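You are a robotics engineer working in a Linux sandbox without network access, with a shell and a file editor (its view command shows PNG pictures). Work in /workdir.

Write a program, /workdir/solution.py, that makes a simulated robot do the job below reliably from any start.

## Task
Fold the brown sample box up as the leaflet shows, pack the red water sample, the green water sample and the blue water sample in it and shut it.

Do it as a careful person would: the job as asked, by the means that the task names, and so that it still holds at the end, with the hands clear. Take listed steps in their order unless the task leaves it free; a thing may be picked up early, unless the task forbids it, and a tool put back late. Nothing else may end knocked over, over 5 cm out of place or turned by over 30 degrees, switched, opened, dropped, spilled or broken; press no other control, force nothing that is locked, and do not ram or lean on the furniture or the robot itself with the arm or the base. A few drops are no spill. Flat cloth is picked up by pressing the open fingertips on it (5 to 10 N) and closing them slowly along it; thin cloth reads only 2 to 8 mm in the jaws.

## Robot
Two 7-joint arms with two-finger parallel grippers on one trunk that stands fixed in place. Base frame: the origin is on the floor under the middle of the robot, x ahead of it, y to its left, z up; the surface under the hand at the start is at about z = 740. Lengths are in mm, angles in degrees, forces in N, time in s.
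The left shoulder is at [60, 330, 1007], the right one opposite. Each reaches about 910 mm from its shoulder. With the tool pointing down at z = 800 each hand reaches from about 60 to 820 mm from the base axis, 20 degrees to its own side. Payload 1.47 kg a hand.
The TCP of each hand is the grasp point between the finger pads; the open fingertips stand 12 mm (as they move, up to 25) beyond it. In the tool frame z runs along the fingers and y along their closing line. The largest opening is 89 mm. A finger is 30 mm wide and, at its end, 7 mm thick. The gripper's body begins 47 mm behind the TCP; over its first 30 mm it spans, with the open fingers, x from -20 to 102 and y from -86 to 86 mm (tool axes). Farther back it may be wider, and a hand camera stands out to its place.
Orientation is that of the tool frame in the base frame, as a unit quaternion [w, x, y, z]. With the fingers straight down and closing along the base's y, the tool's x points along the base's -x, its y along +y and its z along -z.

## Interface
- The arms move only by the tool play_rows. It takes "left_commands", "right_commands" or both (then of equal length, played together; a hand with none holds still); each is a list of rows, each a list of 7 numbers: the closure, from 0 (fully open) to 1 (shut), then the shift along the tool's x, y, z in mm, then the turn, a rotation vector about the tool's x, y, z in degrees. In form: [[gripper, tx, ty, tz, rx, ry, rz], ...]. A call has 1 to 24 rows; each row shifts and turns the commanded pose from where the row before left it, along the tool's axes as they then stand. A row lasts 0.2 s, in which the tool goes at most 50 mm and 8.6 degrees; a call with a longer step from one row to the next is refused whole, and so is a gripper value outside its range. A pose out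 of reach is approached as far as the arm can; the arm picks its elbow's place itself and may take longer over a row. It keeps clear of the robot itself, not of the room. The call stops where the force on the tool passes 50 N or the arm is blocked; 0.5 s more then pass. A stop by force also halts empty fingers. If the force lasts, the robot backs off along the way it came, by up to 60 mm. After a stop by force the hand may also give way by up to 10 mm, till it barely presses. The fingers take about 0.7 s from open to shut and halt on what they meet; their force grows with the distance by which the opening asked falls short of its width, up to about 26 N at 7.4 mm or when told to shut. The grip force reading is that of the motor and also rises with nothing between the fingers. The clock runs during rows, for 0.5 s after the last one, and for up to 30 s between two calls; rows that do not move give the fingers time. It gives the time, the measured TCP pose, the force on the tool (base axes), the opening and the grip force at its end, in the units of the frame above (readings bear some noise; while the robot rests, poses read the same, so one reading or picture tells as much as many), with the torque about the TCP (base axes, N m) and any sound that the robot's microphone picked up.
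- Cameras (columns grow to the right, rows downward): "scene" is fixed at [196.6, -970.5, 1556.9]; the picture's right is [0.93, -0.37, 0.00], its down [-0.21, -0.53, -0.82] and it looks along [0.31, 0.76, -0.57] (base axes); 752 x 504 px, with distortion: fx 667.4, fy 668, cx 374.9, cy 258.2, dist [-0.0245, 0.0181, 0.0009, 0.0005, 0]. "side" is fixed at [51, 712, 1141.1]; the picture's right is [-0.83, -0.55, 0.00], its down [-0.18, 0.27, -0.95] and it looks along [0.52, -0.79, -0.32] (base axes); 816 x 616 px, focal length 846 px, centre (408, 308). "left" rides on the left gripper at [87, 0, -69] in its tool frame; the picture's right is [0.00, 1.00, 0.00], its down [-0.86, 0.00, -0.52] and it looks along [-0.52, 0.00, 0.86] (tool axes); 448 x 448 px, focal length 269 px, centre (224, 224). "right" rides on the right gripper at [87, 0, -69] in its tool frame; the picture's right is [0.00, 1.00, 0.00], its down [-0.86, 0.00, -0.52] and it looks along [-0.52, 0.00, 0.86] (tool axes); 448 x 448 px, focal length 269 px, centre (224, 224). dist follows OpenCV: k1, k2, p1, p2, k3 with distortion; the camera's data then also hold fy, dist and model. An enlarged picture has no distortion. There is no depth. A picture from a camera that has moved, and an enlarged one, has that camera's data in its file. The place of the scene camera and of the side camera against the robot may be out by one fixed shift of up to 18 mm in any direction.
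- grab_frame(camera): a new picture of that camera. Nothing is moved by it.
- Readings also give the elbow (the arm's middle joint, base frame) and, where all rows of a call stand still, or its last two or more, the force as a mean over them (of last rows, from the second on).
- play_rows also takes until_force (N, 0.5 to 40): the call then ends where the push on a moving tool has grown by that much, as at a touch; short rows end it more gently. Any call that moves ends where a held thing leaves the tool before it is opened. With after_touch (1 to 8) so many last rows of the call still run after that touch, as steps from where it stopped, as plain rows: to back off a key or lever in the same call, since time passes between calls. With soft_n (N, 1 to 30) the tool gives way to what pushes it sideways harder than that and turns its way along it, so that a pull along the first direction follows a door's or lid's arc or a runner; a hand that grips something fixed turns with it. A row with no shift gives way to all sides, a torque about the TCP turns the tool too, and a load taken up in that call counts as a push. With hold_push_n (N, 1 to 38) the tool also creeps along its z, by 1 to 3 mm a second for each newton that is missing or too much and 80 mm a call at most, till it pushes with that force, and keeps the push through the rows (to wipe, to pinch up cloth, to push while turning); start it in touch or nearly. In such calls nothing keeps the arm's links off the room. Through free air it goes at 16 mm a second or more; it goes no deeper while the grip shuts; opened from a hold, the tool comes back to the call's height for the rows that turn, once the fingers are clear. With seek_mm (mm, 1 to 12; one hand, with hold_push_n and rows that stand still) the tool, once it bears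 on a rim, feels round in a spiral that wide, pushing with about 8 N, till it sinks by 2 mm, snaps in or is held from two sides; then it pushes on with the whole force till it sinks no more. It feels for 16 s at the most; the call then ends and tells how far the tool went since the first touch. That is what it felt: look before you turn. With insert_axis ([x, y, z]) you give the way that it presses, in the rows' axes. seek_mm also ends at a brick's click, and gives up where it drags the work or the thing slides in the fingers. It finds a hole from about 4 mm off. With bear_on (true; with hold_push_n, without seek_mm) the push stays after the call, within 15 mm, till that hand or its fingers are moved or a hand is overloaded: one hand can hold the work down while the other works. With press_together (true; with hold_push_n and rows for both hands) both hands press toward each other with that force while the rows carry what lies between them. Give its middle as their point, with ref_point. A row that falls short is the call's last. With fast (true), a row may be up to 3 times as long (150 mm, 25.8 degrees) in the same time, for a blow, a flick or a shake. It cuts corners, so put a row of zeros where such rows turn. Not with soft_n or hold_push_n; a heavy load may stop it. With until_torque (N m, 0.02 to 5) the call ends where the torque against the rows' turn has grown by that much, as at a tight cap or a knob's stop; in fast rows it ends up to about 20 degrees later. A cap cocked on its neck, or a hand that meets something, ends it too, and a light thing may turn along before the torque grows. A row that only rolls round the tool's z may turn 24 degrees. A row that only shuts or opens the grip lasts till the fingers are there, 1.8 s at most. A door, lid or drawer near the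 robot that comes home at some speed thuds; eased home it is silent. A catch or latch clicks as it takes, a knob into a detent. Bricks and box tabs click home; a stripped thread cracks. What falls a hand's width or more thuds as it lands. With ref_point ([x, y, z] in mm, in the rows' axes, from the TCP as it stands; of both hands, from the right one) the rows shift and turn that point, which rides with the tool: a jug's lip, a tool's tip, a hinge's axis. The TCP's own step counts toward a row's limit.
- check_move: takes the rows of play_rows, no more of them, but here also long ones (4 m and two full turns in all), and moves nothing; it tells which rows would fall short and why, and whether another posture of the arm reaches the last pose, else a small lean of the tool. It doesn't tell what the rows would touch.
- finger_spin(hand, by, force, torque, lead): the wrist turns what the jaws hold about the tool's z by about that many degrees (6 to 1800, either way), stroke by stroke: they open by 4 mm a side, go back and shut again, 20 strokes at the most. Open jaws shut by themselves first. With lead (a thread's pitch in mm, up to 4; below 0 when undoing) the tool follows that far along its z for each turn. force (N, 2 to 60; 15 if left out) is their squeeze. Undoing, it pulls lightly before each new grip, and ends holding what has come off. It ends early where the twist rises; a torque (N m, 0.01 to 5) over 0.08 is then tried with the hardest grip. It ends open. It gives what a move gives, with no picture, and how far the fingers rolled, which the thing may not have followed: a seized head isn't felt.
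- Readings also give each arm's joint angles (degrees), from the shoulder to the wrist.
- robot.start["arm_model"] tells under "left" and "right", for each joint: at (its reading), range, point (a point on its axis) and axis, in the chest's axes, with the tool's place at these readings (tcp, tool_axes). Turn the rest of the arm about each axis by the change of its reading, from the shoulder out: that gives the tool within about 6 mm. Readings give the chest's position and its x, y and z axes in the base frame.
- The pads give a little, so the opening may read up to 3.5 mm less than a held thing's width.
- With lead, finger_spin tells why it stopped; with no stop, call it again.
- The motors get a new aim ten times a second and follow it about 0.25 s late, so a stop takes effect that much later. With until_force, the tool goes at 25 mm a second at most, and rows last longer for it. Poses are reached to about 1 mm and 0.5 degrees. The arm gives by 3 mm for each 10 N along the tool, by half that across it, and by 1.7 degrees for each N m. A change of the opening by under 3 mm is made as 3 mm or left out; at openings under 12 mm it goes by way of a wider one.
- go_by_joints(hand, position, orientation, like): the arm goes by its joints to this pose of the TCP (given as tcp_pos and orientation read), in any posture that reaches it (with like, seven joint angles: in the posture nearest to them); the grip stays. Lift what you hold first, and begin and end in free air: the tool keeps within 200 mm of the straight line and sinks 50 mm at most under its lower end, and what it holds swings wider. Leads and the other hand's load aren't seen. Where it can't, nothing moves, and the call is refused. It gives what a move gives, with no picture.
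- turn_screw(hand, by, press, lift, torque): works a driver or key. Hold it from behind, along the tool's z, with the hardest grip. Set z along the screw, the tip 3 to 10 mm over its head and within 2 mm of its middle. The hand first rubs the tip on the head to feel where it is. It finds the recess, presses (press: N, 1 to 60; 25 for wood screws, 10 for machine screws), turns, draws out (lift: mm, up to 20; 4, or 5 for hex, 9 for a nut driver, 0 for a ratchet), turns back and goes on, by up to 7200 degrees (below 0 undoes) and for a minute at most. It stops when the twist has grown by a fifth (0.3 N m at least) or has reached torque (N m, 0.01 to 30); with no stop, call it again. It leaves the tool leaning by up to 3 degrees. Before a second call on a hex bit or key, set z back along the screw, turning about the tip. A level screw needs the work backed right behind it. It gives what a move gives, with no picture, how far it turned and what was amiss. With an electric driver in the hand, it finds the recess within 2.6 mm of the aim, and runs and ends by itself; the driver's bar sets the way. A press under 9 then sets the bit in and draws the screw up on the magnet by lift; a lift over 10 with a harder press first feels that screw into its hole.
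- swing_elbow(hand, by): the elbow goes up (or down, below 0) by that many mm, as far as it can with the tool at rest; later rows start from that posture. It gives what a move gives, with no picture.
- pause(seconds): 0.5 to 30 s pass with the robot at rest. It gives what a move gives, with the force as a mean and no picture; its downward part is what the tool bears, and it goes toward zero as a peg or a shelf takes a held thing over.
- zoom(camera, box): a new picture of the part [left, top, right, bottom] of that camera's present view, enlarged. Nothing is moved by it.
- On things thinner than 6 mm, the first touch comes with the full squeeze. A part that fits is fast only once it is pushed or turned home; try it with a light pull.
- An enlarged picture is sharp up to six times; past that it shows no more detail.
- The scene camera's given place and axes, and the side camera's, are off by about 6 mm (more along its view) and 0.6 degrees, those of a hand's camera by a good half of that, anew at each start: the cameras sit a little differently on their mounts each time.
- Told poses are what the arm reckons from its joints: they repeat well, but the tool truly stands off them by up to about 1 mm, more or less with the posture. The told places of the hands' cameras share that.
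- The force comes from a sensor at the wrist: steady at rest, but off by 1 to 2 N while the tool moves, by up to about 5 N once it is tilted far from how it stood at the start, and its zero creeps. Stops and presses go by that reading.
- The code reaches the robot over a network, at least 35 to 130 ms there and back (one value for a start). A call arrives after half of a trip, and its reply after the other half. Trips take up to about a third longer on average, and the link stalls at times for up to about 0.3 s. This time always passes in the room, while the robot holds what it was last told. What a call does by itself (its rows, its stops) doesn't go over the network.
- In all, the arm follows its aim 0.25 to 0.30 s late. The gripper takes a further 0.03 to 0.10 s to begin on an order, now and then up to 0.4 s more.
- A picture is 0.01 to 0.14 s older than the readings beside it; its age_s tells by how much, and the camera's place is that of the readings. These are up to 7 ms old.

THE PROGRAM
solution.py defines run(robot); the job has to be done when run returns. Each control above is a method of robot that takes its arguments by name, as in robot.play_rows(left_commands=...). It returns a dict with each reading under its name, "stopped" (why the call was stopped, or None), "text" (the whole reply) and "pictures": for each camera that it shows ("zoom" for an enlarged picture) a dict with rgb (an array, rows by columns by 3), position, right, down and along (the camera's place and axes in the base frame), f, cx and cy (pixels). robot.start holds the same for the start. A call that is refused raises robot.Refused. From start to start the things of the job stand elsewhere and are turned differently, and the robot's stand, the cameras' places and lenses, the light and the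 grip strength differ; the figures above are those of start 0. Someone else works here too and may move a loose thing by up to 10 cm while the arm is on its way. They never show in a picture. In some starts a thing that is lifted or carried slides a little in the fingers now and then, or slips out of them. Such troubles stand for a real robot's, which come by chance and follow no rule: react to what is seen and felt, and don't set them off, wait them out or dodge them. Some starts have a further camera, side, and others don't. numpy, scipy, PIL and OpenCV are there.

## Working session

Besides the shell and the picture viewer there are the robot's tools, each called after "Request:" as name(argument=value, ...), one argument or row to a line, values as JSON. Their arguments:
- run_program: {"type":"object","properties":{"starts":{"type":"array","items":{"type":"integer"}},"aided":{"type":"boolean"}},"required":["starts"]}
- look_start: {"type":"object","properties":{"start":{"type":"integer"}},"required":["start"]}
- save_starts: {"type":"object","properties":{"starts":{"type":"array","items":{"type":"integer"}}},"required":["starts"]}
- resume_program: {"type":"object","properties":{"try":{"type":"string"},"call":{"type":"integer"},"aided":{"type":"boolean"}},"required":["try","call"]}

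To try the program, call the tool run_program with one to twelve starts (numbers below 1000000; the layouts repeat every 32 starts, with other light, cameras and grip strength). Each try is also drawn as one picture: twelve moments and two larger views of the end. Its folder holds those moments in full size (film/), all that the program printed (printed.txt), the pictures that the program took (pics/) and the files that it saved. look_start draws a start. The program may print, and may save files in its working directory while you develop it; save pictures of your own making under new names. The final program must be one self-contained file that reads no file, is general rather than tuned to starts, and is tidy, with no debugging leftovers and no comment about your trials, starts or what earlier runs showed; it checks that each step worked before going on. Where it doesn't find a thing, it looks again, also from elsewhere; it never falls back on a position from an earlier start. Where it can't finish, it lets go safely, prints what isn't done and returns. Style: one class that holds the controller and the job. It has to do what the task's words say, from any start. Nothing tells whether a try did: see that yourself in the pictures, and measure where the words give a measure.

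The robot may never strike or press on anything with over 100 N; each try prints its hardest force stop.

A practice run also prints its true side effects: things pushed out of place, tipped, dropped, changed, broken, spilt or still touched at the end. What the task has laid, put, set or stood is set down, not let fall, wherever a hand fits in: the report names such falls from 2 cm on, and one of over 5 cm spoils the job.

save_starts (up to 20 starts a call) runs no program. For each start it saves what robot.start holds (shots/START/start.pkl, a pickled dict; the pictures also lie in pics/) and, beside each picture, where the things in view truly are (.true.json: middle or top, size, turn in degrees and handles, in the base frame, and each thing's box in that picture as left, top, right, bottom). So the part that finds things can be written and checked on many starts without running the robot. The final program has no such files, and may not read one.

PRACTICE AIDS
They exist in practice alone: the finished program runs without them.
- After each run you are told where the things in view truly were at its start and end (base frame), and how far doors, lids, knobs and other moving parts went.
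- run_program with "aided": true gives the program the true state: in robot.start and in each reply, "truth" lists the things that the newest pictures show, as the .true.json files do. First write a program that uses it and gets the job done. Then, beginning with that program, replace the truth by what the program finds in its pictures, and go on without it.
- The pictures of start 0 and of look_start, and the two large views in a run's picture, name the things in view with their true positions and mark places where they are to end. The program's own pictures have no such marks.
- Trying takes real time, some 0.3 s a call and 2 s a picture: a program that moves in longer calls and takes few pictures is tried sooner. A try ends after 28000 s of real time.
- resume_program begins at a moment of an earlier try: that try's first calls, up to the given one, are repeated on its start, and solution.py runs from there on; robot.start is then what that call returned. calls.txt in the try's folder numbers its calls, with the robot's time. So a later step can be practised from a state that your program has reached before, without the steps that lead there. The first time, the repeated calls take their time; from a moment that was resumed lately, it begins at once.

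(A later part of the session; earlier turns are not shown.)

View /tmp/m.png

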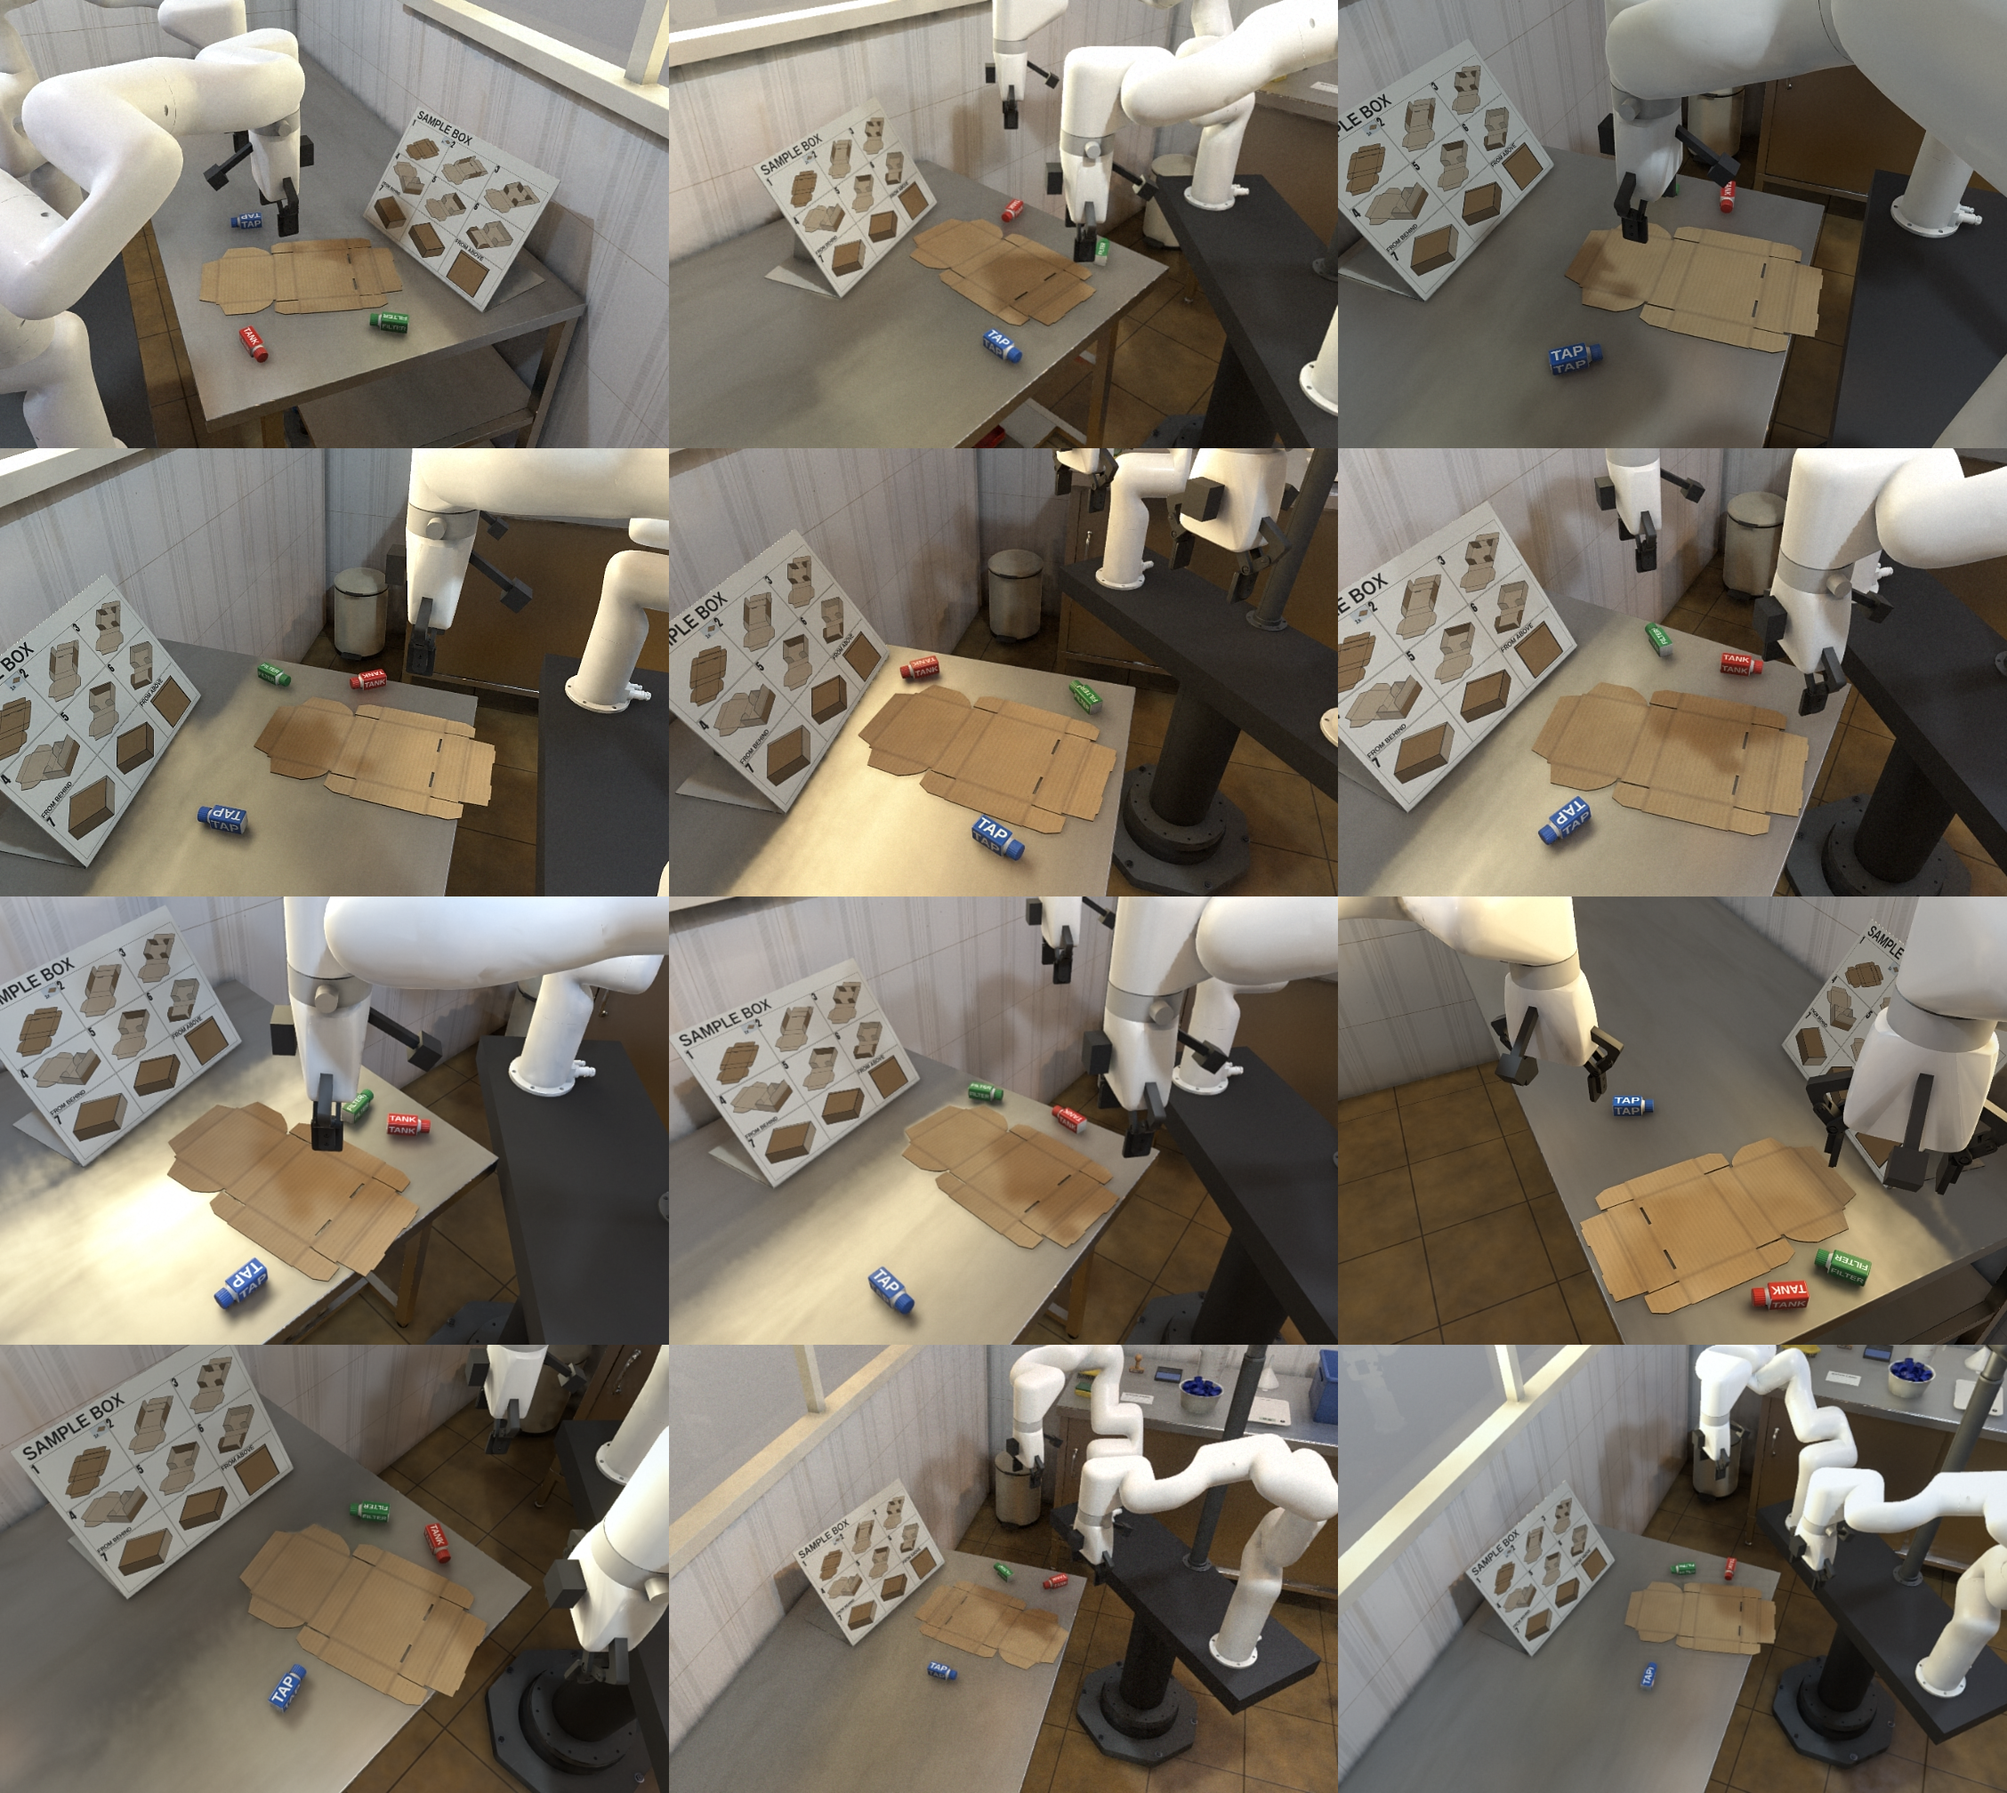

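```bash
cd /workdir; cat > truth.py <<'E'
import json,pickle,os
def load(s):
    th={}
    for c in ['scene','left','right','side']:
        p=f'/workdir/shots/{s}/pics/000_{c}.true.json'
        if os.path.exists(p):
            for t in json.load(open(p))['things']: th[t['name']]=t
    d=pickle.load(open(f'/workdir/shots/{s}/start.pkl','rb'))
    return d,th
E
python3 -c "
from truth import *
for s in range(32):
    d,th=load(s)
    b=th['brown sample box']
    print(s,b['centre'],b['size'][:2],b['yaw'],len(d['pictures']), [(n[:1],[int(x) for x in t['centre'][:2]],int(t['yaw'])) for n,t in th.items() if 'water' in n],len(th), d['left_tcp_pos'],d['right_tcp_pos'])
for s in range(32):
    d,th=load(s)
    print(s,[ (k,v['rgb'].shape[:2],round(v['f'])) for k,v in d['pictures'].items()], d['pictures']['scene']['position'], d['arm_model']['left']['point'][0], d['chest position'], d['left_orientation'])
import numpy as np
allnames=set()
for s in range(32):
    allnames|=set(load(s)[1])
print(allnames)
"

```

```text
0 [572.0, -10.0, 741.0] [163.0, 133.0] 75.0 4 [('r', [366, -174], -80), ('g', [629, -211], 148), ('b', [462, 234], 169)] 16 [436.5, 151.6, 1021.5] [420.0, -194.5, 1047.7]
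1 [582.0, -13.0, 741.0] [163.0, 133.0] -136.0 4 [('r', [575, -259], 62), ('g', [386, -76], -108), ('b', [616, 219], 132)] 16 [499.0, 236.9, 994.0] [580.9, -285.7, 990.2]
2 [376.0, -26.0, 741.0] [163.0, 133.0] -86.0 4 [('r', [433, -239], 103), ('g', [569, -223], -174), ('b', [534, 206], -143)] 16 [450.2, 107.4, 981.6] [396.7, -237.1, 1081.3]
3 [411.0, -29.0, 741.0] [163.0, 133.0] -90.0 4 [('r', [525, -215], 37), ('g', [722, -172], 161), ('b', [650, 210], 4)] 16 [375.9, 110.1, 1071.0] [409.7, -214.7, 1029.3]
4 [615.0, 80.0, 741.0] [163.0, 133.0] -142.0 4 [('r', [669, -204], -5), ('g', [430, 25], -92), ('b', [716, 217], 115)] 14 [414.3, 206.7, 1082.2] [370.4, -126.0, 1071.6]
5 [520.0, -6.0, 741.0] [163.0, 133.0] -124.0 4 [('r', [384, -164], 150), ('g', [504, -283], -84), ('b', [752, 51], 26)] 16 [452.9, 95.3, 986.9] [543.3, -257.0, 976.5]
6 [490.0, -6.0, 741.0] [163.0, 133.0] -122.0 4 [('r', [330, -158], 178), ('g', [420, -204], -119), ('b', [568, 173], 49)] 16 [447.9, 115.5, 1033.6] [413.8, -207.0, 1045.3]
7 [523.0, -67.0, 741.0] [163.0, 133.0] -142.0 4 [('r', [402, -214], -57), ('g', [558, -336], 154), ('b', [753, 150], 128)] 16 [442.3, 137.8, 1011.0] [426.4, -294.5, 1044.4]
8 [524.0, -64.0, 741.0] [163.0, 133.0] -135.0 4 [('r', [438, -218], 114), ('g', [517, -292], 85), ('b', [737, 124], -70)] 16 [485.4, 104.1, 1008.5] [400.0, -287.8, 1082.8]
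9 [584.0, 28.0, 741.0] [163.0, 133.0] -120.0 4 [('r', [480, -119], 104), ('g', [604, -197], -8), ('b', [747, 159], -120)] 16 [414.5, 206.1, 1046.3] [435.0, -157.5, 1010.0]
10 [628.0, -108.0, 741.0] [163.0, 133.0] 37.0 4 [('r', [353, -118], -3), ('g', [470, -232], -81), ('b', [793, 43], 132)] 16 [440.2, 142.3, 1047.0] [395.1, -240.9, 1076.1]
11 [501.0, -95.0, 741.0] [163.0, 133.0] -121.0 4 [('r', [390, -240], 53), ('g', [521, -301], -18), ('b', [766, 16], -127)] 16 [381.8, 87.6, 1059.8] [415.7, -347.7, 1081.3]
12 [543.0, 27.0, 741.0] [163.0, 133.0] -161.0 4 [('r', [411, -145], -16), ('g', [459, -259], 128), ('b', [768, 43], -104)] 16 [441.9, 138.5, 1038.5] [481.7, -287.0, 1022.9]
13 [519.0, -51.0, 741.0] [163.0, 133.0] -146.0 4 [('r', [371, -173], -65), ('g', [306, -104], 60), ('b', [696, 22], 1)] 16 [449.3, 111.2, 981.9] [528.0, -381.8, 1018.1]
14 [572.0, 9.0, 741.0] [163.0, 133.0] -131.0 4 [('r', [447, -160], -77), ('g', [583, -257], 167), ('b', [669, 179], 86)] 16 [445.4, 124.5, 1032.9] [455.9, -246.4, 1060.0]
15 [498.0, -52.0, 741.0] [163.0, 133.0] -89.0 4 [('r', [441, -239], -17), ('g', [597, -241], 60), ('b', [617, 221], -66)] 16 [490.7, 109.5, 1054.2] [383.7, -259.0, 1081.3]
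16 [426.0, 36.0, 741.0] [163.0, 133.0] -78.0 4 [('r', [373, -172], 147), ('g', [590, -173], 108), ('b', [371, 242], -145)] 16 [435.7, 155.0, 993.6] [557.9, -233.9, 980.9]
17 [472.0, -42.0, 741.0] [163.0, 133.0] 98.0 4 [('r', [362, -226], 26), ('g', [562, -225], -136), ('b', [439, 196], 120)] 16 [494.7, 86.4, 997.8] [476.6, -257.1, 977.1]
18 [518.0, 33.0, 741.0] [163.0, 133.0] -120.0 4 [('r', [424, -94], 17), ('g', [508, -194], 1), ('b', [645, 224], -80)] 16 [433.8, 160.8, 1040.4] [413.9, -207.2, 1029.0]
19 [518.0, -35.0, 741.0] [163.0, 133.0] -157.0 4 [('r', [333, -132], 128), ('g', [437, -193], 153), ('b', [724, 107], 19)] 16 [445.9, 124.0, 1039.3] [471.3, -283.0, 1027.8]
20 [551.0, -201.0, 741.0] [163.0, 133.0] 47.0 4 [('r', [307, -109], 62), ('g', [408, -286], -34), ('b', [751, -49], 56)] 16 [461.2, 34.0, 1010.7] [496.4, -418.9, 981.9]
21 [555.0, 60.0, 741.0] [163.0, 133.0] -119.0 4 [('r', [351, -13], -111), ('g', [589, -156], -164), ('b', [773, 200], 8)] 16 [460.1, 271.2, 1000.1] [380.4, -92.8, 1078.8]
22 [468.0, -4.0, 741.0] [163.0, 133.0] -128.0 4 [('r', [376, -162], 142), ('g', [557, -276], 45), ('b', [634, 118], -119)] 16 [438.6, 148.2, 1012.2] [403.6, -226.4, 1057.0]
23 [351.0, -26.0, 741.0] [163.0, 133.0] -97.0 4 [('r', [399, -200], -112), ('g', [515, -211], 136), ('b', [393, 228], 174)] 16 [374.8, 113.9, 1075.8] [407.6, -217.7, 1039.0]
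24 [513.0, -16.0, 741.0] [163.0, 133.0] -146.0 4 [('r', [335, -54], -150), ('g', [458, -191], -45), ('b', [795, 46], -43)] 16 [372.0, 122.7, 1074.7] [517.9, -211.0, 982.0]
25 [545.0, -18.0, 741.0] [163.0, 133.0] -104.0 4 [('r', [283, -87], -60), ('g', [395, -178], 11), ('b', [540, 177], 36)] 16 [429.1, 172.3, 1035.6] [465.5, -187.9, 1067.3]
26 [543.0, 70.0, 741.0] [163.0, 133.0] -145.0 4 [('r', [409, -44], 84), ('g', [506, -153], 127), ('b', [832, 134], 27)] 16 [414.2, 206.4, 1081.5] [432.8, -164.6, 1020.5]
27 [533.0, -74.0, 741.0] [163.0, 133.0] -128.0 4 [('r', [299, -120], -62), ('g', [446, -248], 153), ('b', [672, 90], 94)] 16 [453.3, 93.1, 1014.9] [387.6, -252.7, 1070.7]
28 [405.0, -20.0, 741.0] [163.0, 133.0] -95.0 4 [('r', [390, -245], -4), ('g', [485, -253], -18), ('b', [417, 208], 1)] 16 [450.4, 105.8, 1054.0] [407.0, -219.7, 1055.1]
29 [603.0, -154.0, 741.0] [163.0, 133.0] 57.0 4 [('r', [514, -333], 54), ('g', [385, -238], 107), ('b', [696, 67], -54)] 15 [383.5, 80.6, 1078.5] [392.1, -300.3, 1068.2]
30 [394.0, -27.0, 741.0] [163.0, 133.0] -82.0 4 [('r', [396, -197], 141), ('g', [544, -186], -24), ('b', [418, 200], -65)] 16 [552.4, 183.9, 979.3] [423.7, -185.8, 1032.9]
31 [575.0, -32.0, 742.0] [163.0, 133.0] -96.0 4 [('r', [492, -198], 152), ('g', [751, -186], 102), ('b', [534, 187], -35)] 16 [490.2, 160.4, 974.2] [414.0, -208.4, 1020.7]
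0 [('scene', (504, 752), 667), ('right', (448, 448), 269), ('left', (448, 448), 269), ('side', (616, 816), 846)] [ 196.6 -970.5 1556.9] [60.0, 330.0, 0.0] [0.1, -0.1, 1006.8] [-0.001, 0.0, 1.0, -0.001]
1 [('scene', (504, 752), 667), ('right', (448, 448), 269), ('left', (448, 448), 269), ('side', (616, 816), 846)] [ 647.   999.6 1469.6] [60.0, 330.0, 0.0] [0.1, -0.3, 1007.0] [0.0, -0.001, 1.0, -0.002]
2 [('scene', (504, 752), 613), ('right', (448, 448), 269), ('left', (448, 448), 269), ('side', (616, 816), 846)] [ 235.2  600.1 1407.1] [60.0, 330.0, 0.0] [-0.2, -0.0, 1007.1] [0.0, -0.001, 1.0, 0.0]
3 [('scene', (504, 752), 608), ('right', (448, 448), 269), ('left', (448, 448), 269), ('side', (616, 816), 780)] [ 322.2  682.  1422.9] [60.0, 330.0, 0.0] [-0.2, 0.0, 1007.0] [0.0, 0.0, 1.0, 0.0]
4 [('scene', (504, 752), 570), ('right', (448, 448), 269), ('left', (448, 448), 269), ('side', (616, 816), 845)] [ 912.8  587.9 1375.9] [60.0, 330.0, 0.0] [-0.2, -0.2, 1007.0] [0.001, 0.0, 1.0, -0.001]
5 [('scene', (504, 752), 657), ('right', (448, 448), 269), ('left', (448, 448), 269), ('side', (616, 816), 846)] [ 771.5  522.2 1473.7] [60.0, 330.0, 0.0] [-0.0, 0.1, 1007.1] [0.0, 0.001, 1.0, 0.0]
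6 [('scene', (504, 752), 632), ('right', (448, 448), 269), ('left', (448, 448), 269), ('side', (616, 816), 846)] [ 414.8  566.4 1438.9] [60.0, 330.0, 0.0] [0.0, 0.1, 1007.0] [0.0, 0.001, 1.0, 0.0]
7 [('scene', (504, 752), 581), ('right', (448, 448), 269), ('left', (448, 448), 269), ('side', (616, 816), 846)] [ 668.4  614.6 1386.9] [60.0, 330.0, 0.0] [0.3, -0.1, 1006.9] [0.0, 0.001, 1.0, 0.0]
8 [('scene', (504, 752), 667), ('right', (448, 448), 269), ('left', (448, 448), 269), ('side', (616, 816), 723)] [ -28.2 -224.2 1472.7] [60.0, 330.0, 0.0] [-0.1, 0.0, 1006.9] [0.0, 0.0, 1.0, 0.0]
9 [('scene', (504, 752), 614), ('right', (448, 448), 269), ('left', (448, 448), 269), ('side', (616, 816), 735)] [ 666.   473.  1581.5] [60.0, 330.0, 0.0] [-0.1, 0.1, 1007.0] [0.001, 0.0, 1.0, 0.0]
10 [('scene', (504, 752), 667), ('right', (448, 448), 269), ('left', (448, 448), 269), ('side', (616, 816), 846)] [1110.9 1009.4 1960.8] [60.0, 330.0, 0.0] [-0.0, -0.1, 1007.1] [0.0, 0.0, 1.0, 0.0]
11 [('scene', (504, 752), 667), ('right', (448, 448), 269), ('left', (448, 448), 269), ('side', (616, 816), 846)] [1071.4  852.  2080.6] [60.0, 330.0, 0.0] [0.1, 0.1, 1007.1] [0.0, 0.0, 1.0, 0.0]
12 [('scene', (504, 752), 580), ('right', (448, 448), 269), ('left', (448, 448), 269), ('side', (616, 816), 725)] [  65.3 -132.9 1543.7] [60.0, 330.0, 0.0] [0.0, -0.2, 1007.0] [0.0, 0.0, 1.0, 0.0]
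13 [('scene', (504, 752), 664), ('right', (448, 448), 269), ('left', (448, 448), 269), ('side', (616, 816), 846)] [  90.4 -446.2 1541.1] [60.0, 330.0, 0.0] [-0.0, 0.1, 1007.2] [0.0, 0.0, 1.0, 0.0]
14 [('scene', (504, 752), 563), ('right', (448, 448), 269), ('left', (448, 448), 269), ('side', (616, 816), 846)] [ 842.   497.7 1567.9] [60.0, 330.0, 0.0] [0.1, -0.1, 1006.9] [0.0, 0.001, 1.0, 0.0]
15 [('scene', (504, 752), 659), ('right', (448, 448), 269), ('left', (448, 448), 269), ('side', (616, 816), 846)] [ 293.9  592.  1470.2] [60.0, 330.0, 0.0] [-0.2, 0.1, 1007.1] [0.0, -0.001, 1.0, -0.001]
16 [('scene', (504, 752), 667), ('right', (448, 448), 269), ('left', (448, 448), 269), ('side', (616, 816), 846)] [  38.8  583.3 1383.3] [60.0, 330.0, 0.0] [-0.1, -0.0, 1006.9] [0.0, 0.0, 1.0, 0.0]
17 [('scene', (504, 752), 650), ('right', (448, 448), 269), ('left', (448, 448), 269), ('side', (616, 816), 846)] [ 329.1  690.4 1328.4] [60.0, 330.0, 0.0] [0.0, -0.1, 1007.0] [0.0, -0.001, 1.0, -0.001]
18 [('scene', (504, 752), 665), ('right', (448, 448), 269), ('left', (448, 448), 269), ('side', (616, 816), 846)] [ 709.5  777.4 1327.9] [60.0, 330.0, 0.0] [-0.1, 0.2, 1007.1] [0.0, 0.001, 1.0, 0.0]
19 [('scene', (504, 752), 634), ('right', (448, 448), 269), ('left', (448, 448), 269), ('side', (616, 816), 806)] [-107.3  -93.9 1455.6] [60.0, 330.0, 0.0] [0.1, 0.1, 1007.1] [0.0, 0.0, 1.0, 0.0]
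20 [('scene', (504, 752), 667), ('right', (448, 448), 269), ('left', (448, 448), 269), ('side', (616, 816), 761)] [ 534.9 1078.9 2018.1] [60.0, 330.0, 0.0] [0.1, 0.2, 1006.9] [0.0, 0.001, 1.0, 0.0]
21 [('scene', (504, 752), 628), ('right', (448, 448), 269), ('left', (448, 448), 269), ('side', (616, 816), 846)] [1076.9  621.5 1354. ] [60.0, 330.0, 0.0] [0.1, 0.1, 1007.0] [0.001, 0.0, 1.0, -0.001]
22 [('scene', (504, 752), 623), ('right', (448, 448), 269), ('left', (448, 448), 269), ('side', (616, 816), 846)] [ 852.2  406.1 1557.7] [60.0, 330.0, 0.0] [-0.2, -0.0, 1006.9] [-0.001, 0.001, 1.0, 0.001]
23 [('scene', (504, 752), 667), ('right', (448, 448), 269), ('left', (448, 448), 269), ('side', (616, 816), 846)] [ -32.8  948.6 1500.2] [60.0, 330.0, 0.0] [-0.1, -0.1, 1006.9] [0.0, -0.001, 1.0, 0.0]
24 [('scene', (504, 752), 578), ('right', (448, 448), 269), ('left', (448, 448), 269), ('side', (616, 816), 752)] [ 621.6  588.2 1553. ] [60.0, 330.0, 0.0] [-0.1, 0.0, 1007.2] [0.0, 0.0, 1.0, 0.0]
25 [('scene', (504, 752), 633), ('right', (448, 448), 269), ('left', (448, 448), 269), ('side', (616, 816), 676)] [-140.3 -171.5 1457.4] [60.0, 330.0, 0.0] [0.0, 0.0, 1007.0] [-0.001, 0.0, 1.0, 0.0]
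26 [('scene', (504, 752), 615), ('right', (448, 448), 269), ('left', (448, 448), 269), ('side', (616, 816), 846)] [ 581.2  683.7 1436. ] [60.0, 330.0, 0.0] [-0.2, 0.0, 1007.1] [0.0, 0.001, 1.0, 0.0]
27 [('scene', (504, 752), 667), ('right', (448, 448), 269), ('left', (448, 448), 269), ('side', (616, 816), 846)] [ 646.1  643.2 1416.1] [60.0, 330.0, 0.0] [-0.0, 0.1, 1007.0] [0.0, 0.0, 1.0, 0.0]
28 [('scene', (504, 752), 664), ('right', (448, 448), 269), ('left', (448, 448), 269), ('side', (616, 816), 692)] [ 270.3  516.1 1500.8] [60.0, 330.0, 0.0] [0.3, 0.1, 1006.8] [0.0, 0.0, 1.0, 0.0]
29 [('scene', (504, 752), 667), ('right', (448, 448), 269), ('left', (448, 448), 269), ('side', (616, 816), 846)] [ 543.4  632.  1779. ] [60.0, 330.0, 0.0] [-0.0, -0.0, 1007.2] [0.0, 0.0, 1.0, 0.0]
30 [('scene', (504, 752), 667), ('right', (448, 448), 269), ('left', (448, 448), 269), ('side', (616, 816), 838)] [ 322.1 -613.7 1394.2] [60.0, 330.0, 0.0] [-0.0, 0.1, 1007.1] [0.0, -0.001, 1.0, 0.0]
31 [('scene', (504, 752), 655), ('right', (448, 448), 269), ('left', (448, 448), 269), ('side', (616, 816), 698)] [ 475.4 -539.6 1554. ] [60.0, 330.0, 0.0] [-0.0, -0.2, 1007.0] [0.0, -0.001, 1.0, 0.0]
{'brown sample box right front ear', 'brown sample box left lid wing', 'brown sample box inside', 'brown sample box left side', 'brown sample box left back ear', 'brown sample box left front ear', 'brown sample box lid flap', 'brown sample box front wall', 'brown sample box right side', 'green water sample', 'brown sample box right lid wing', 'brown sample box lid', 'box leaflet', 'brown sample box inner wall', 'red water sample', 'blue water sample', 'brown sample box back wall', 'brown sample box right back ear', 'brown sample box wall top', 'brown sample box'}
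```

```bash
cd /workdir; python3 -c "
from truth import *
import numpy as np, collections
acc=collections.defaultdict(list)
for s in range(32):
    d,th=load(s)
    b=th['brown sample box']
    c=np.array(b['centre']); 
    a=np.radians(b['yaw']); R=np.array([[np.cos(a),-np.sin(a),0],[np.sin(a),np.cos(a),0],[0,0,1]])
    for n,t in th.items():
        if 'water' in n or 'leaflet' in n: 
            if 'leaflet' in n: print(s,t)
            continue
        for k in ['centre','pivot','top']:
            if k in t: acc[n,k].append(R.T@(np.array(t[k])-c))
        if 'handles' in t: acc[n,'h'].append(R.T@(np.array(t['handles'][0])-c))
        if 'axis' in t: acc[n,'axis'].append(R.T@(np.array(t['axis'])))
        if 'shut_open' in t: acc[n,'so'].append(np.array(t['shut_open']+[t['now']]))
for k in sorted(acc): print(k,len(acc[k]),np.mean(acc[k],0).round(1),np.std(acc[k],0).round(1))
"
cat > solution.py <<'E'
import numpy as np
from PIL import Image
def run(robot):
    print(robot.start['truth'] if 'truth' in robot.start else None)
    def z(cam,box,name):
        r=robot.zoom(camera=cam,box=box)
        print(r['text'])
        Image.fromarray(r['pictures']['zoom']['rgb']).save(name+'.png')
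    z('scene',[0,60,260,400],'leaf')
    z('scene',[0,100,130,230],'leaf_a')
    z('scene',[100,60,240,200],'leaf_b')
    z('scene',[0,180,140,320],'leaf_c')
    z('scene',[100,160,260,300],'leaf_d')
    z('scene',[170,230,560,450],'blank')
E
```

```text
30 {'name': 'box leaflet', 'centre': [782.0, 33.0, 873.0], 'size': [420.0, 193.0, 265.0], 'yaw': -86.0, 'tilt': 0, 'foot_top_z': [740.0, 1005.0], 'box': [0, 170, 237, 530]}
('brown sample box', 'centre') 32 [0. 0. 0.] [0. 0. 0.]
('brown sample box back wall', 'axis') 29 [ 1. -0.  0.] [0. 0. 0.]
('brown sample box back wall', 'centre') 29 [ 0.1 88.3  0. ] [0.6 0.4 0.2]
('brown sample box back wall', 'pivot') 29 [ 0.1 66.6  0. ] [0.5 0.3 0. ]
('brown sample box back wall', 'so') 29 [90.  0.  0.] [0. 0. 0.]
('brown sample box front wall', 'axis') 29 [-1.  0.  0.] [0. 0. 0.]
('brown sample box front wall', 'centre') 29 [ -0.  -88.3   0. ] [0.5 0.4 0. ]
('brown sample box front wall', 'pivot') 29 [  0.  -66.6   0. ] [0.5 0.4 0. ]
('brown sample box front wall', 'so') 29 [90.  0.  0.] [0. 0. 0.]
('brown sample box inner wall', 'axis') 25 [-1.  0.  0.] [0. 0. 0.]
('brown sample box inner wall', 'centre') 25 [ 1.000e-01 -1.376e+02  0.000e+00] [0.8 0.4 0. ]
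('brown sample box inner wall', 'h') 25 [ 1.000e-01 -1.508e+02  0.000e+00] [0.8 0.4 0. ]
('brown sample box inner wall', 'pivot') 25 [ 1.000e-01 -1.165e+02  0.000e+00] [0.7 0.4 0. ]
('brown sample box inner wall', 'so') 25 [90.  0.  0.] [0. 0. 0.]
('brown sample box inside', 'top') 32 [0.  1.7 2. ] [0.5 0.5 0.2]
('brown sample box left back ear', 'axis') 23 [ 1. -0.  0.] [0. 0. 0.]
('brown sample box left back ear', 'centre') 23 [-102.8   87.7    0. ] [0.7 0.6 0.2]
('brown sample box left back ear', 'h') 23 [-94.  105.7   0. ] [0.6 0.7 0.2]
('brown sample box left back ear', 'pivot') 23 [-103.6   63.2    0. ] [0.6 0.7 0. ]
('brown sample box left back ear', 'so') 23 [90.  0.  0.] [0. 0. 0.]
('brown sample box left front ear', 'axis') 30 [-1.  0.  0.] [0. 0. 0.]
('brown sample box left front ear', 'centre') 30 [-102.9  -90.4   -0. ] [0.5 0.8 0.2]
('brown sample box left front ear', 'h') 30 [ -94.  -111.3    0. ] [0.7 0.6 0. ]
('brown sample box left front ear', 'pivot') 30 [-103.7  -63.3    0. ] [0.5 0.6 0. ]
('brown sample box left front ear', 'so') 30 [90.  0.  0.] [0. 0. 0.]
('brown sample box left lid wing', 'axis') 12 [0. 1. 0.] [0. 0. 0.]
('brown sample box left lid wing', 'centre') 12 [-92.6 174.1   0. ] [0.9 0.5 0. ]
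('brown sample box left lid wing', 'h') 12 [-103.8  183.6    0. ] [1.  0.7 0. ]
('brown sample box left lid wing', 'pivot') 12 [-76.7 171.5   0. ] [0.9 0.4 0. ]
('brown sample box left lid wing', 'so') 12 [90.  0.  0.] [0. 0. 0.]
('brown sample box left side', 'axis') 29 [-0.  1.  0.] [0. 0. 0.]
('brown sample box left side', 'centre') 29 [-1.031e+02 -1.000e-01  0.000e+00] [0.4 0.6 0. ]
('brown sample box left side', 'pivot') 29 [-81.4  -0.1   0. ] [0.4 0.6 0. ]
('brown sample box left side', 'so') 29 [90.  0.  0.] [0. 0. 0.]
('brown sample box lid', 'axis') 19 [ 1. -0.  0.] [0. 0. 0.]
('brown sample box lid', 'centre') 19 [2.000e-01 1.713e+02 1.000e-01] [0.7 0.4 0.2]
('brown sample box lid', 'pivot') 19 [1.000e-01 1.096e+02 1.000e-01] [0.6 0.4 0.2]
('brown sample box lid', 'so') 19 [90.  0.  0.] [0. 0. 0.]
('brown sample box lid flap', 'axis') 12 [1. 0. 0.] [0. 0. 0.]
('brown sample box lid flap', 'centre') 12 [ -0.  249.8   0. ] [1.1 0.4 0. ]
('brown sample box lid flap', 'h') 12 [-1.000e-01  2.598e+02  0.000e+00] [1.2 0.3 0. ]
('brown sample box lid flap', 'pivot') 12 [  0.  232.6   0. ] [1.1 0.4 0. ]
('brown sample box lid flap', 'so') 12 [90.  0.  0.] [0. 0. 0.]
('brown sample box right back ear', 'axis') 31 [1. 0. 0.] [0. 0. 0.]
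('brown sample box right back ear', 'centre') 31 [103.1  87.6   0. ] [0.6 0.5 0. ]
('brown sample box right back ear', 'h') 31 [ 98.8 105.6   0. ] [0.7 0.6 0. ]
('brown sample box right back ear', 'pivot') 31 [103.8  63.2   0. ] [0.5 0.7 0. ]
('brown sample box right back ear', 'so') 31 [90.  0.  0.] [0. 0. 0.]
('brown sample box right front ear', 'axis') 26 [-1.  0.  0.] [0. 0. 0.]
('brown sample box right front ear', 'centre') 26 [103.1 -90.5   0. ] [0.7 0.6 0. ]
('brown sample box right front ear', 'h') 26 [  98.9 -111.3    0. ] [0.6 0.7 0. ]
('brown sample box right front ear', 'pivot') 26 [103.9 -63.3   0. ] [0.5 0.5 0. ]
('brown sample box right front ear', 'so') 26 [90.  0.  0.] [0. 0. 0.]
('brown sample box right lid wing', 'axis') 28 [ 0. -1.  0.] [0. 0. 0.]
('brown sample box right lid wing', 'centre') 28 [ 93.  173.9   0. ] [1.  0.6 0.2]
('brown sample box right lid wing', 'h') 28 [103.9 183.6   0. ] [1.1 0.7 0.2]
('brown sample box right lid wing', 'pivot') 28 [ 76.9 171.3   0. ] [0.9 0.6 0.2]
('brown sample box right lid wing', 'so') 28 [90.  0.  0.] [0. 0. 0.]
('brown sample box right side', 'axis') 29 [-0. -1.  0.] [0. 0. 0.]
('brown sample box right side', 'centre') 29 [103.2  -0.    0. ] [0.3 0.7 0. ]
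('brown sample box right side', 'pivot') 29 [81.5 -0.1  0. ] [0.4 0.5 0. ]
('brown sample box right side', 'so') 29 [90.  0.  0.] [0. 0. 0.]
('brown sample box wall top', 'axis') 26 [-1.  0.  0.] [0. 0. 0.]
('brown sample box wall top', 'centre') 26 [   0.2 -113.2    0. ] [0.8 0.4 0. ]
('brown sample box wall top', 'pivot') 26 [ 1.000e-01 -1.097e+02  0.000e+00] [0.6 0.4 0. ]
('brown sample box wall top', 'so') 26 [90.  0.  0.] [0. 0. 0.]
```

Request:
run_program(
  starts=[6],
  aided=true,
)

```text
start 6: the program ran to its end; ended at 1 s after 6 calls; force stops 0; side effects: none; picture: runs/003_start6/film.png
truly, at the start (base frame, mm): brown sample box middle [490.0, -6.0, 741.0], turned -122.0 degrees; red water sample middle [330.0, -158.0, 754.0], turned 178.0 degrees; brown sample box inside top [491.0, -7.0, 743.0], turned -122.0 degrees; green water sample middle [420.0, -204.0, 754.0], turned -119.0 degrees; blue water sample middle [568.0, 173.0, 754.0], turned 49.0 degrees; brown sample box left front ear middle [469.0, 129.0, 741.0], turned to -0.0 degrees (shut 90.0, open 0.0); brown sample box front wall middle [415.0, 41.0, 741.0], turned to -0.0 degrees (shut 90.0, open 0.0); brown sample box wall top middle [394.0, 55.0, 741.0], turned to -0.0 degrees (shut 90.0, open 0.0); brown sample box inner wall middle [373.0, 68.0, 741.0], turned to -0.0 degrees (shut 90.0, open 0.0); brown sample box left side middle [545.0, 81.0, 741.0], turned to 0.0 degrees (shut 90.0, open 0.0); brown sample box right side middle [434.0, -93.0, 741.0], turned to 0.0 degrees (shut 90.0, open 0.0); brown sample box right back ear middle [508.0, -140.0, 741.0], turned to 0.0 degrees (shut 90.0, open 0.0); brown sample box right front ear middle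 [358.0, -44.0, 741.0], turned to -0.0 degrees (shut 90.0, open 0.0); brown sample box left back ear middle [619.0, 34.0, 741.0], turned to 0.0 degrees (shut 90.0, open 0.0); brown sample box right lid wing middle [586.0, -178.0, 741.0], turned to 0.0 degrees (shut 90.0, open 0.0); brown sample box back wall middle [564.0, -53.0, 741.0], turned to -0.0 degrees (shut 90.0, open 0.0)
truly, at the end (base frame, mm): brown sample box middle [490.0, -6.0, 741.0], turned -122.0 degrees; red water sample middle [330.0, -158.0, 754.0], turned 178.0 degrees; brown sample box inside top [491.0, -7.0, 743.0], turned -122.0 degrees; green water sample middle [420.0, -204.0, 754.0], turned -119.0 degrees; blue water sample middle [568.0, 173.0, 754.0], turned 49.0 degrees; brown sample box left front ear middle [469.0, 129.0, 741.0], turned to -0.0 degrees (shut 90.0, open 0.0); brown sample box front wall middle [415.0, 41.0, 741.0], turned to -0.0 degrees (shut 90.0, open 0.0); brown sample box wall top middle [394.0, 55.0, 741.0], turned to -0.0 degrees (shut 90.0, open 0.0); brown sample box inner wall middle [373.0, 68.0, 741.0], turned to -0.0 degrees (shut 90.0, open 0.0); brown sample box left side middle [545.0, 81.0, 741.0], turned to 0.0 degrees (shut 90.0, open 0.0); brown sample box right side middle [434.0, -93.0, 741.0], turned to 0.0 degrees (shut 90.0, open 0.0); brown sample box right back ear middle [508.0, -140.0, 741.0], turned to 0.0 degrees (shut 90.0, open 0.0); brown sample box right front ear middle [358.0, -44.0, 741.0], turned to -0.0 degrees (shut 90.0, open 0.0); brown sample box left back ear middle [619.0, 34.0, 741.0], turned to 0.0 degrees (shut 90.0, open 0.0); brown sample box right lid wing middle [586.0, -178.0, 741.0], turned to 0.0 degrees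 (shut 90.0, open 0.0); brown sample box back wall middle [564.0, -53.0, 741.0], turned to -0.0 degrees (shut 90.0, open 0.0)
truly, parts that move: brown sample box left front ear turns from 90 (shut) to 0 (open) degrees: -0 at the start, -0 to -0 on the way, -0 at the end; brown sample box front wall turns from 90 (shut) to 0 (open) degrees: -0 at the start, -0 to -0 on the way, -0 at the end; brown sample box wall top turns from 90 (shut) to 0 (open) degrees: -0 at the start, -0 to -0 on the way, -0 at the end; brown sample box inner wall turns from 90 (shut) to 0 (open) degrees: -0 at the start, -0 to -0 on the way, -0 at the end; brown sample box left side turns from 90 (shut) to 0 (open) degrees: 0 at the start, 0 to 0 on the way, 0 at the end; brown sample box right side turns from 90 (shut) to 0 (open) degrees: 0 at the start, 0 to 0 on the way, 0 at the end; brown sample box right back ear turns from 90 (shut) to 0 (open) degrees: 0 at the start, 0 to 0 on the way, 0 at the end; brown sample box right front ear turns from 90 (shut) to 0 (open) degrees: -0 at the start, -0 to -0 on the way, -0 at the end
 133.0, 741.0]], 'moves': 'turns', 'axis': [0.54, 0.84, 0.0], 'pivot': [492.0, 116.0, 741.0], 'now': -0.0, 'shut_open': [90.0, 0.0]}, {'name': 'brown sample box front wall', 'centre': [415.0, 41.0, 741.0], 'moves': 'turns', 'axis': [0.54, 0.84, 0.0], 'pivot': [433.0, 30.0, 741.0], 'now': -0.0, 'shut_open': [90.0, 0.0]}, {'name': 'brown sample box wall top', 'centre': [394.0, 55.0, 741.0], 'moves': 'turns', 'axis': [0.54, 0.84, 0.0], 'pivot': [397.0, 53.0, 741.0], 'now': -0.0, 'shut_open': [90.0, 0.0]}, {'name': 'brown sample box inner wall', 'centre': [373.0, 68.0, 741.0], 'handles': [[362.0, 75.0, 741.0]], 'moves': 'turns', 'axis': [0.54, 0.84, 0.0], 'pivot': [391.0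, 57.0, 741.0], 'now': -0.0, 'shut_open': [90.0, 0.0]}, {'name': 'brown sample box left side', 'centre': [545.0, 81.0, 741.0], 'moves': 'turns', 'axis': [0.84, -0.54, 0.0], 'pivot': [533.0, 63.0, 741.0], 'now': 0.0, 'shut_open': [90.0, 0.0]}, {'name': 'brown sample box right side', 'centre': [434.0, -93.0, 741.0], 'moves': 'turns', 'axis': [-0.84, 0.54, 0.0], 'pivot': [446.0, -75.0, 741.0], 'now': 0.0, 'shut_open': [90.0, 0.0]}, {'name': 'brown sample box right back ear', 'centre': [508.0, -140.0, 741.0], 'handles': [[526.0, -146.0, 741.0]], 'moves': 'turns', 'axis': [-0.54, -0.84, 0.0], 'pivot': [487.0, -127.0, 741.0], 'now': 0.0, 'shut_open': [90.0, 0.0]}, {'name': 'brown sample box right front ear', 'centre': [358.0, -44.0, 741.0], 'handles': [[343.0, -30.0, 741.0]], 'moves': 'turns', 'axis': [0.54, 0.84, 0.0], 'pivot': [381.0, -60.0, 741.0], 'now': -0.0, 'shut_open': [90.0, 0.0]}, {'name': 'brown sample box left back ear', 'centre': [619.0, 34.0, 741.0], 'handles': [[629.0, 17.0, 741.0]], 'moves': 'turns', 'axis': [-0.54, -0.84, 0.0], 'pivot': [599.0, 48.0, 741.0], 'now': 0.0, 'shut_open': [90.0, 0.0]}, {'name': 'brown sample box right lid wing', 'centre': [586.0, -178.0, 741.0], 'handles': [[589.0, -192.0, 741.0]], 'moves': 'turns', 'axis': [-0.84, 0.54, 0.0], 'pivot': [593.0, -163.0, 741.0], 'now': 0.0, 'shut_open': [90.0, 0.0]}, {'name': 'brown sample box back wall', 'centre': [564.0, -53.0, 741.0], 'moves': 'turns', 'axis': [-0.54, -0.84, 0.0], 'pivot': [546.0, -42.0, 741.0], 'now': -0.0, 'shut_open': [90.0, 0.0]}]
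1.47 times; it has an f, cx and cy of its own
3.84 times; it has an f, cx and cy of its own
3.56 times; it has an f, cx and cy of its own
3.57 times; it has an f, cx and cy of its own
3.58 times; it has an f, cx and cy of its own
1.92 times; it has an f, cx and cy of its own
```

```bash
cd /workdir; ls -R runs/003_start6; cat runs/003_start6/calls.txt; python3 -c "
from PIL import Image
W=Image.new('RGB',(1400,1200))
for i,n in enumerate('abcd'):
    im=Image.open(f'runs/003_start6/leaf_{n}.png'); print(im.size); im=im.resize((int(im.width*1.15),int(im.height*1.15)),Image.LANCZOS)
    W.paste(im,((i%2)*700,(i//2)*600))
W.save('/tmp/m.png')"
```

```text
runs/003_start6:
blank.png
calls.txt
film
film.png
leaf.png
leaf_a.png
leaf_b.png
leaf_c.png
leaf_d.png
pics
printed.txt
solution.py

runs/003_start6/film:
00_0s.png
01_0s.png
02_0s.png
03_0s.png
04_0s.png
05_0s.png
06_1s.png
07_1s.png
08_1s.png
09_1s.png
10_1s.png
11_1s.png

runs/003_start6/pics:
000_left.json
000_left.png
000_right.json
000_right.png
000_scene.json
000_scene.png
000_side.json
000_side.png
001_zoom.json
001_zoom.png
002_zoom.json
002_zoom.png
003_zoom.json
003_zoom.png
004_zoom.json
004_zoom.png
005_zoom.json
005_zoom.png
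006_zoom.json
006_zoom.png
1 0.1 s zoom
2 0.3 s zoom
3 0.6 s zoom
4 0.8 s zoom
5 1.1 s zoom
6 1.3 s zoom
(752, 503)
(752, 503)
(752, 503)
(752, 503)
```

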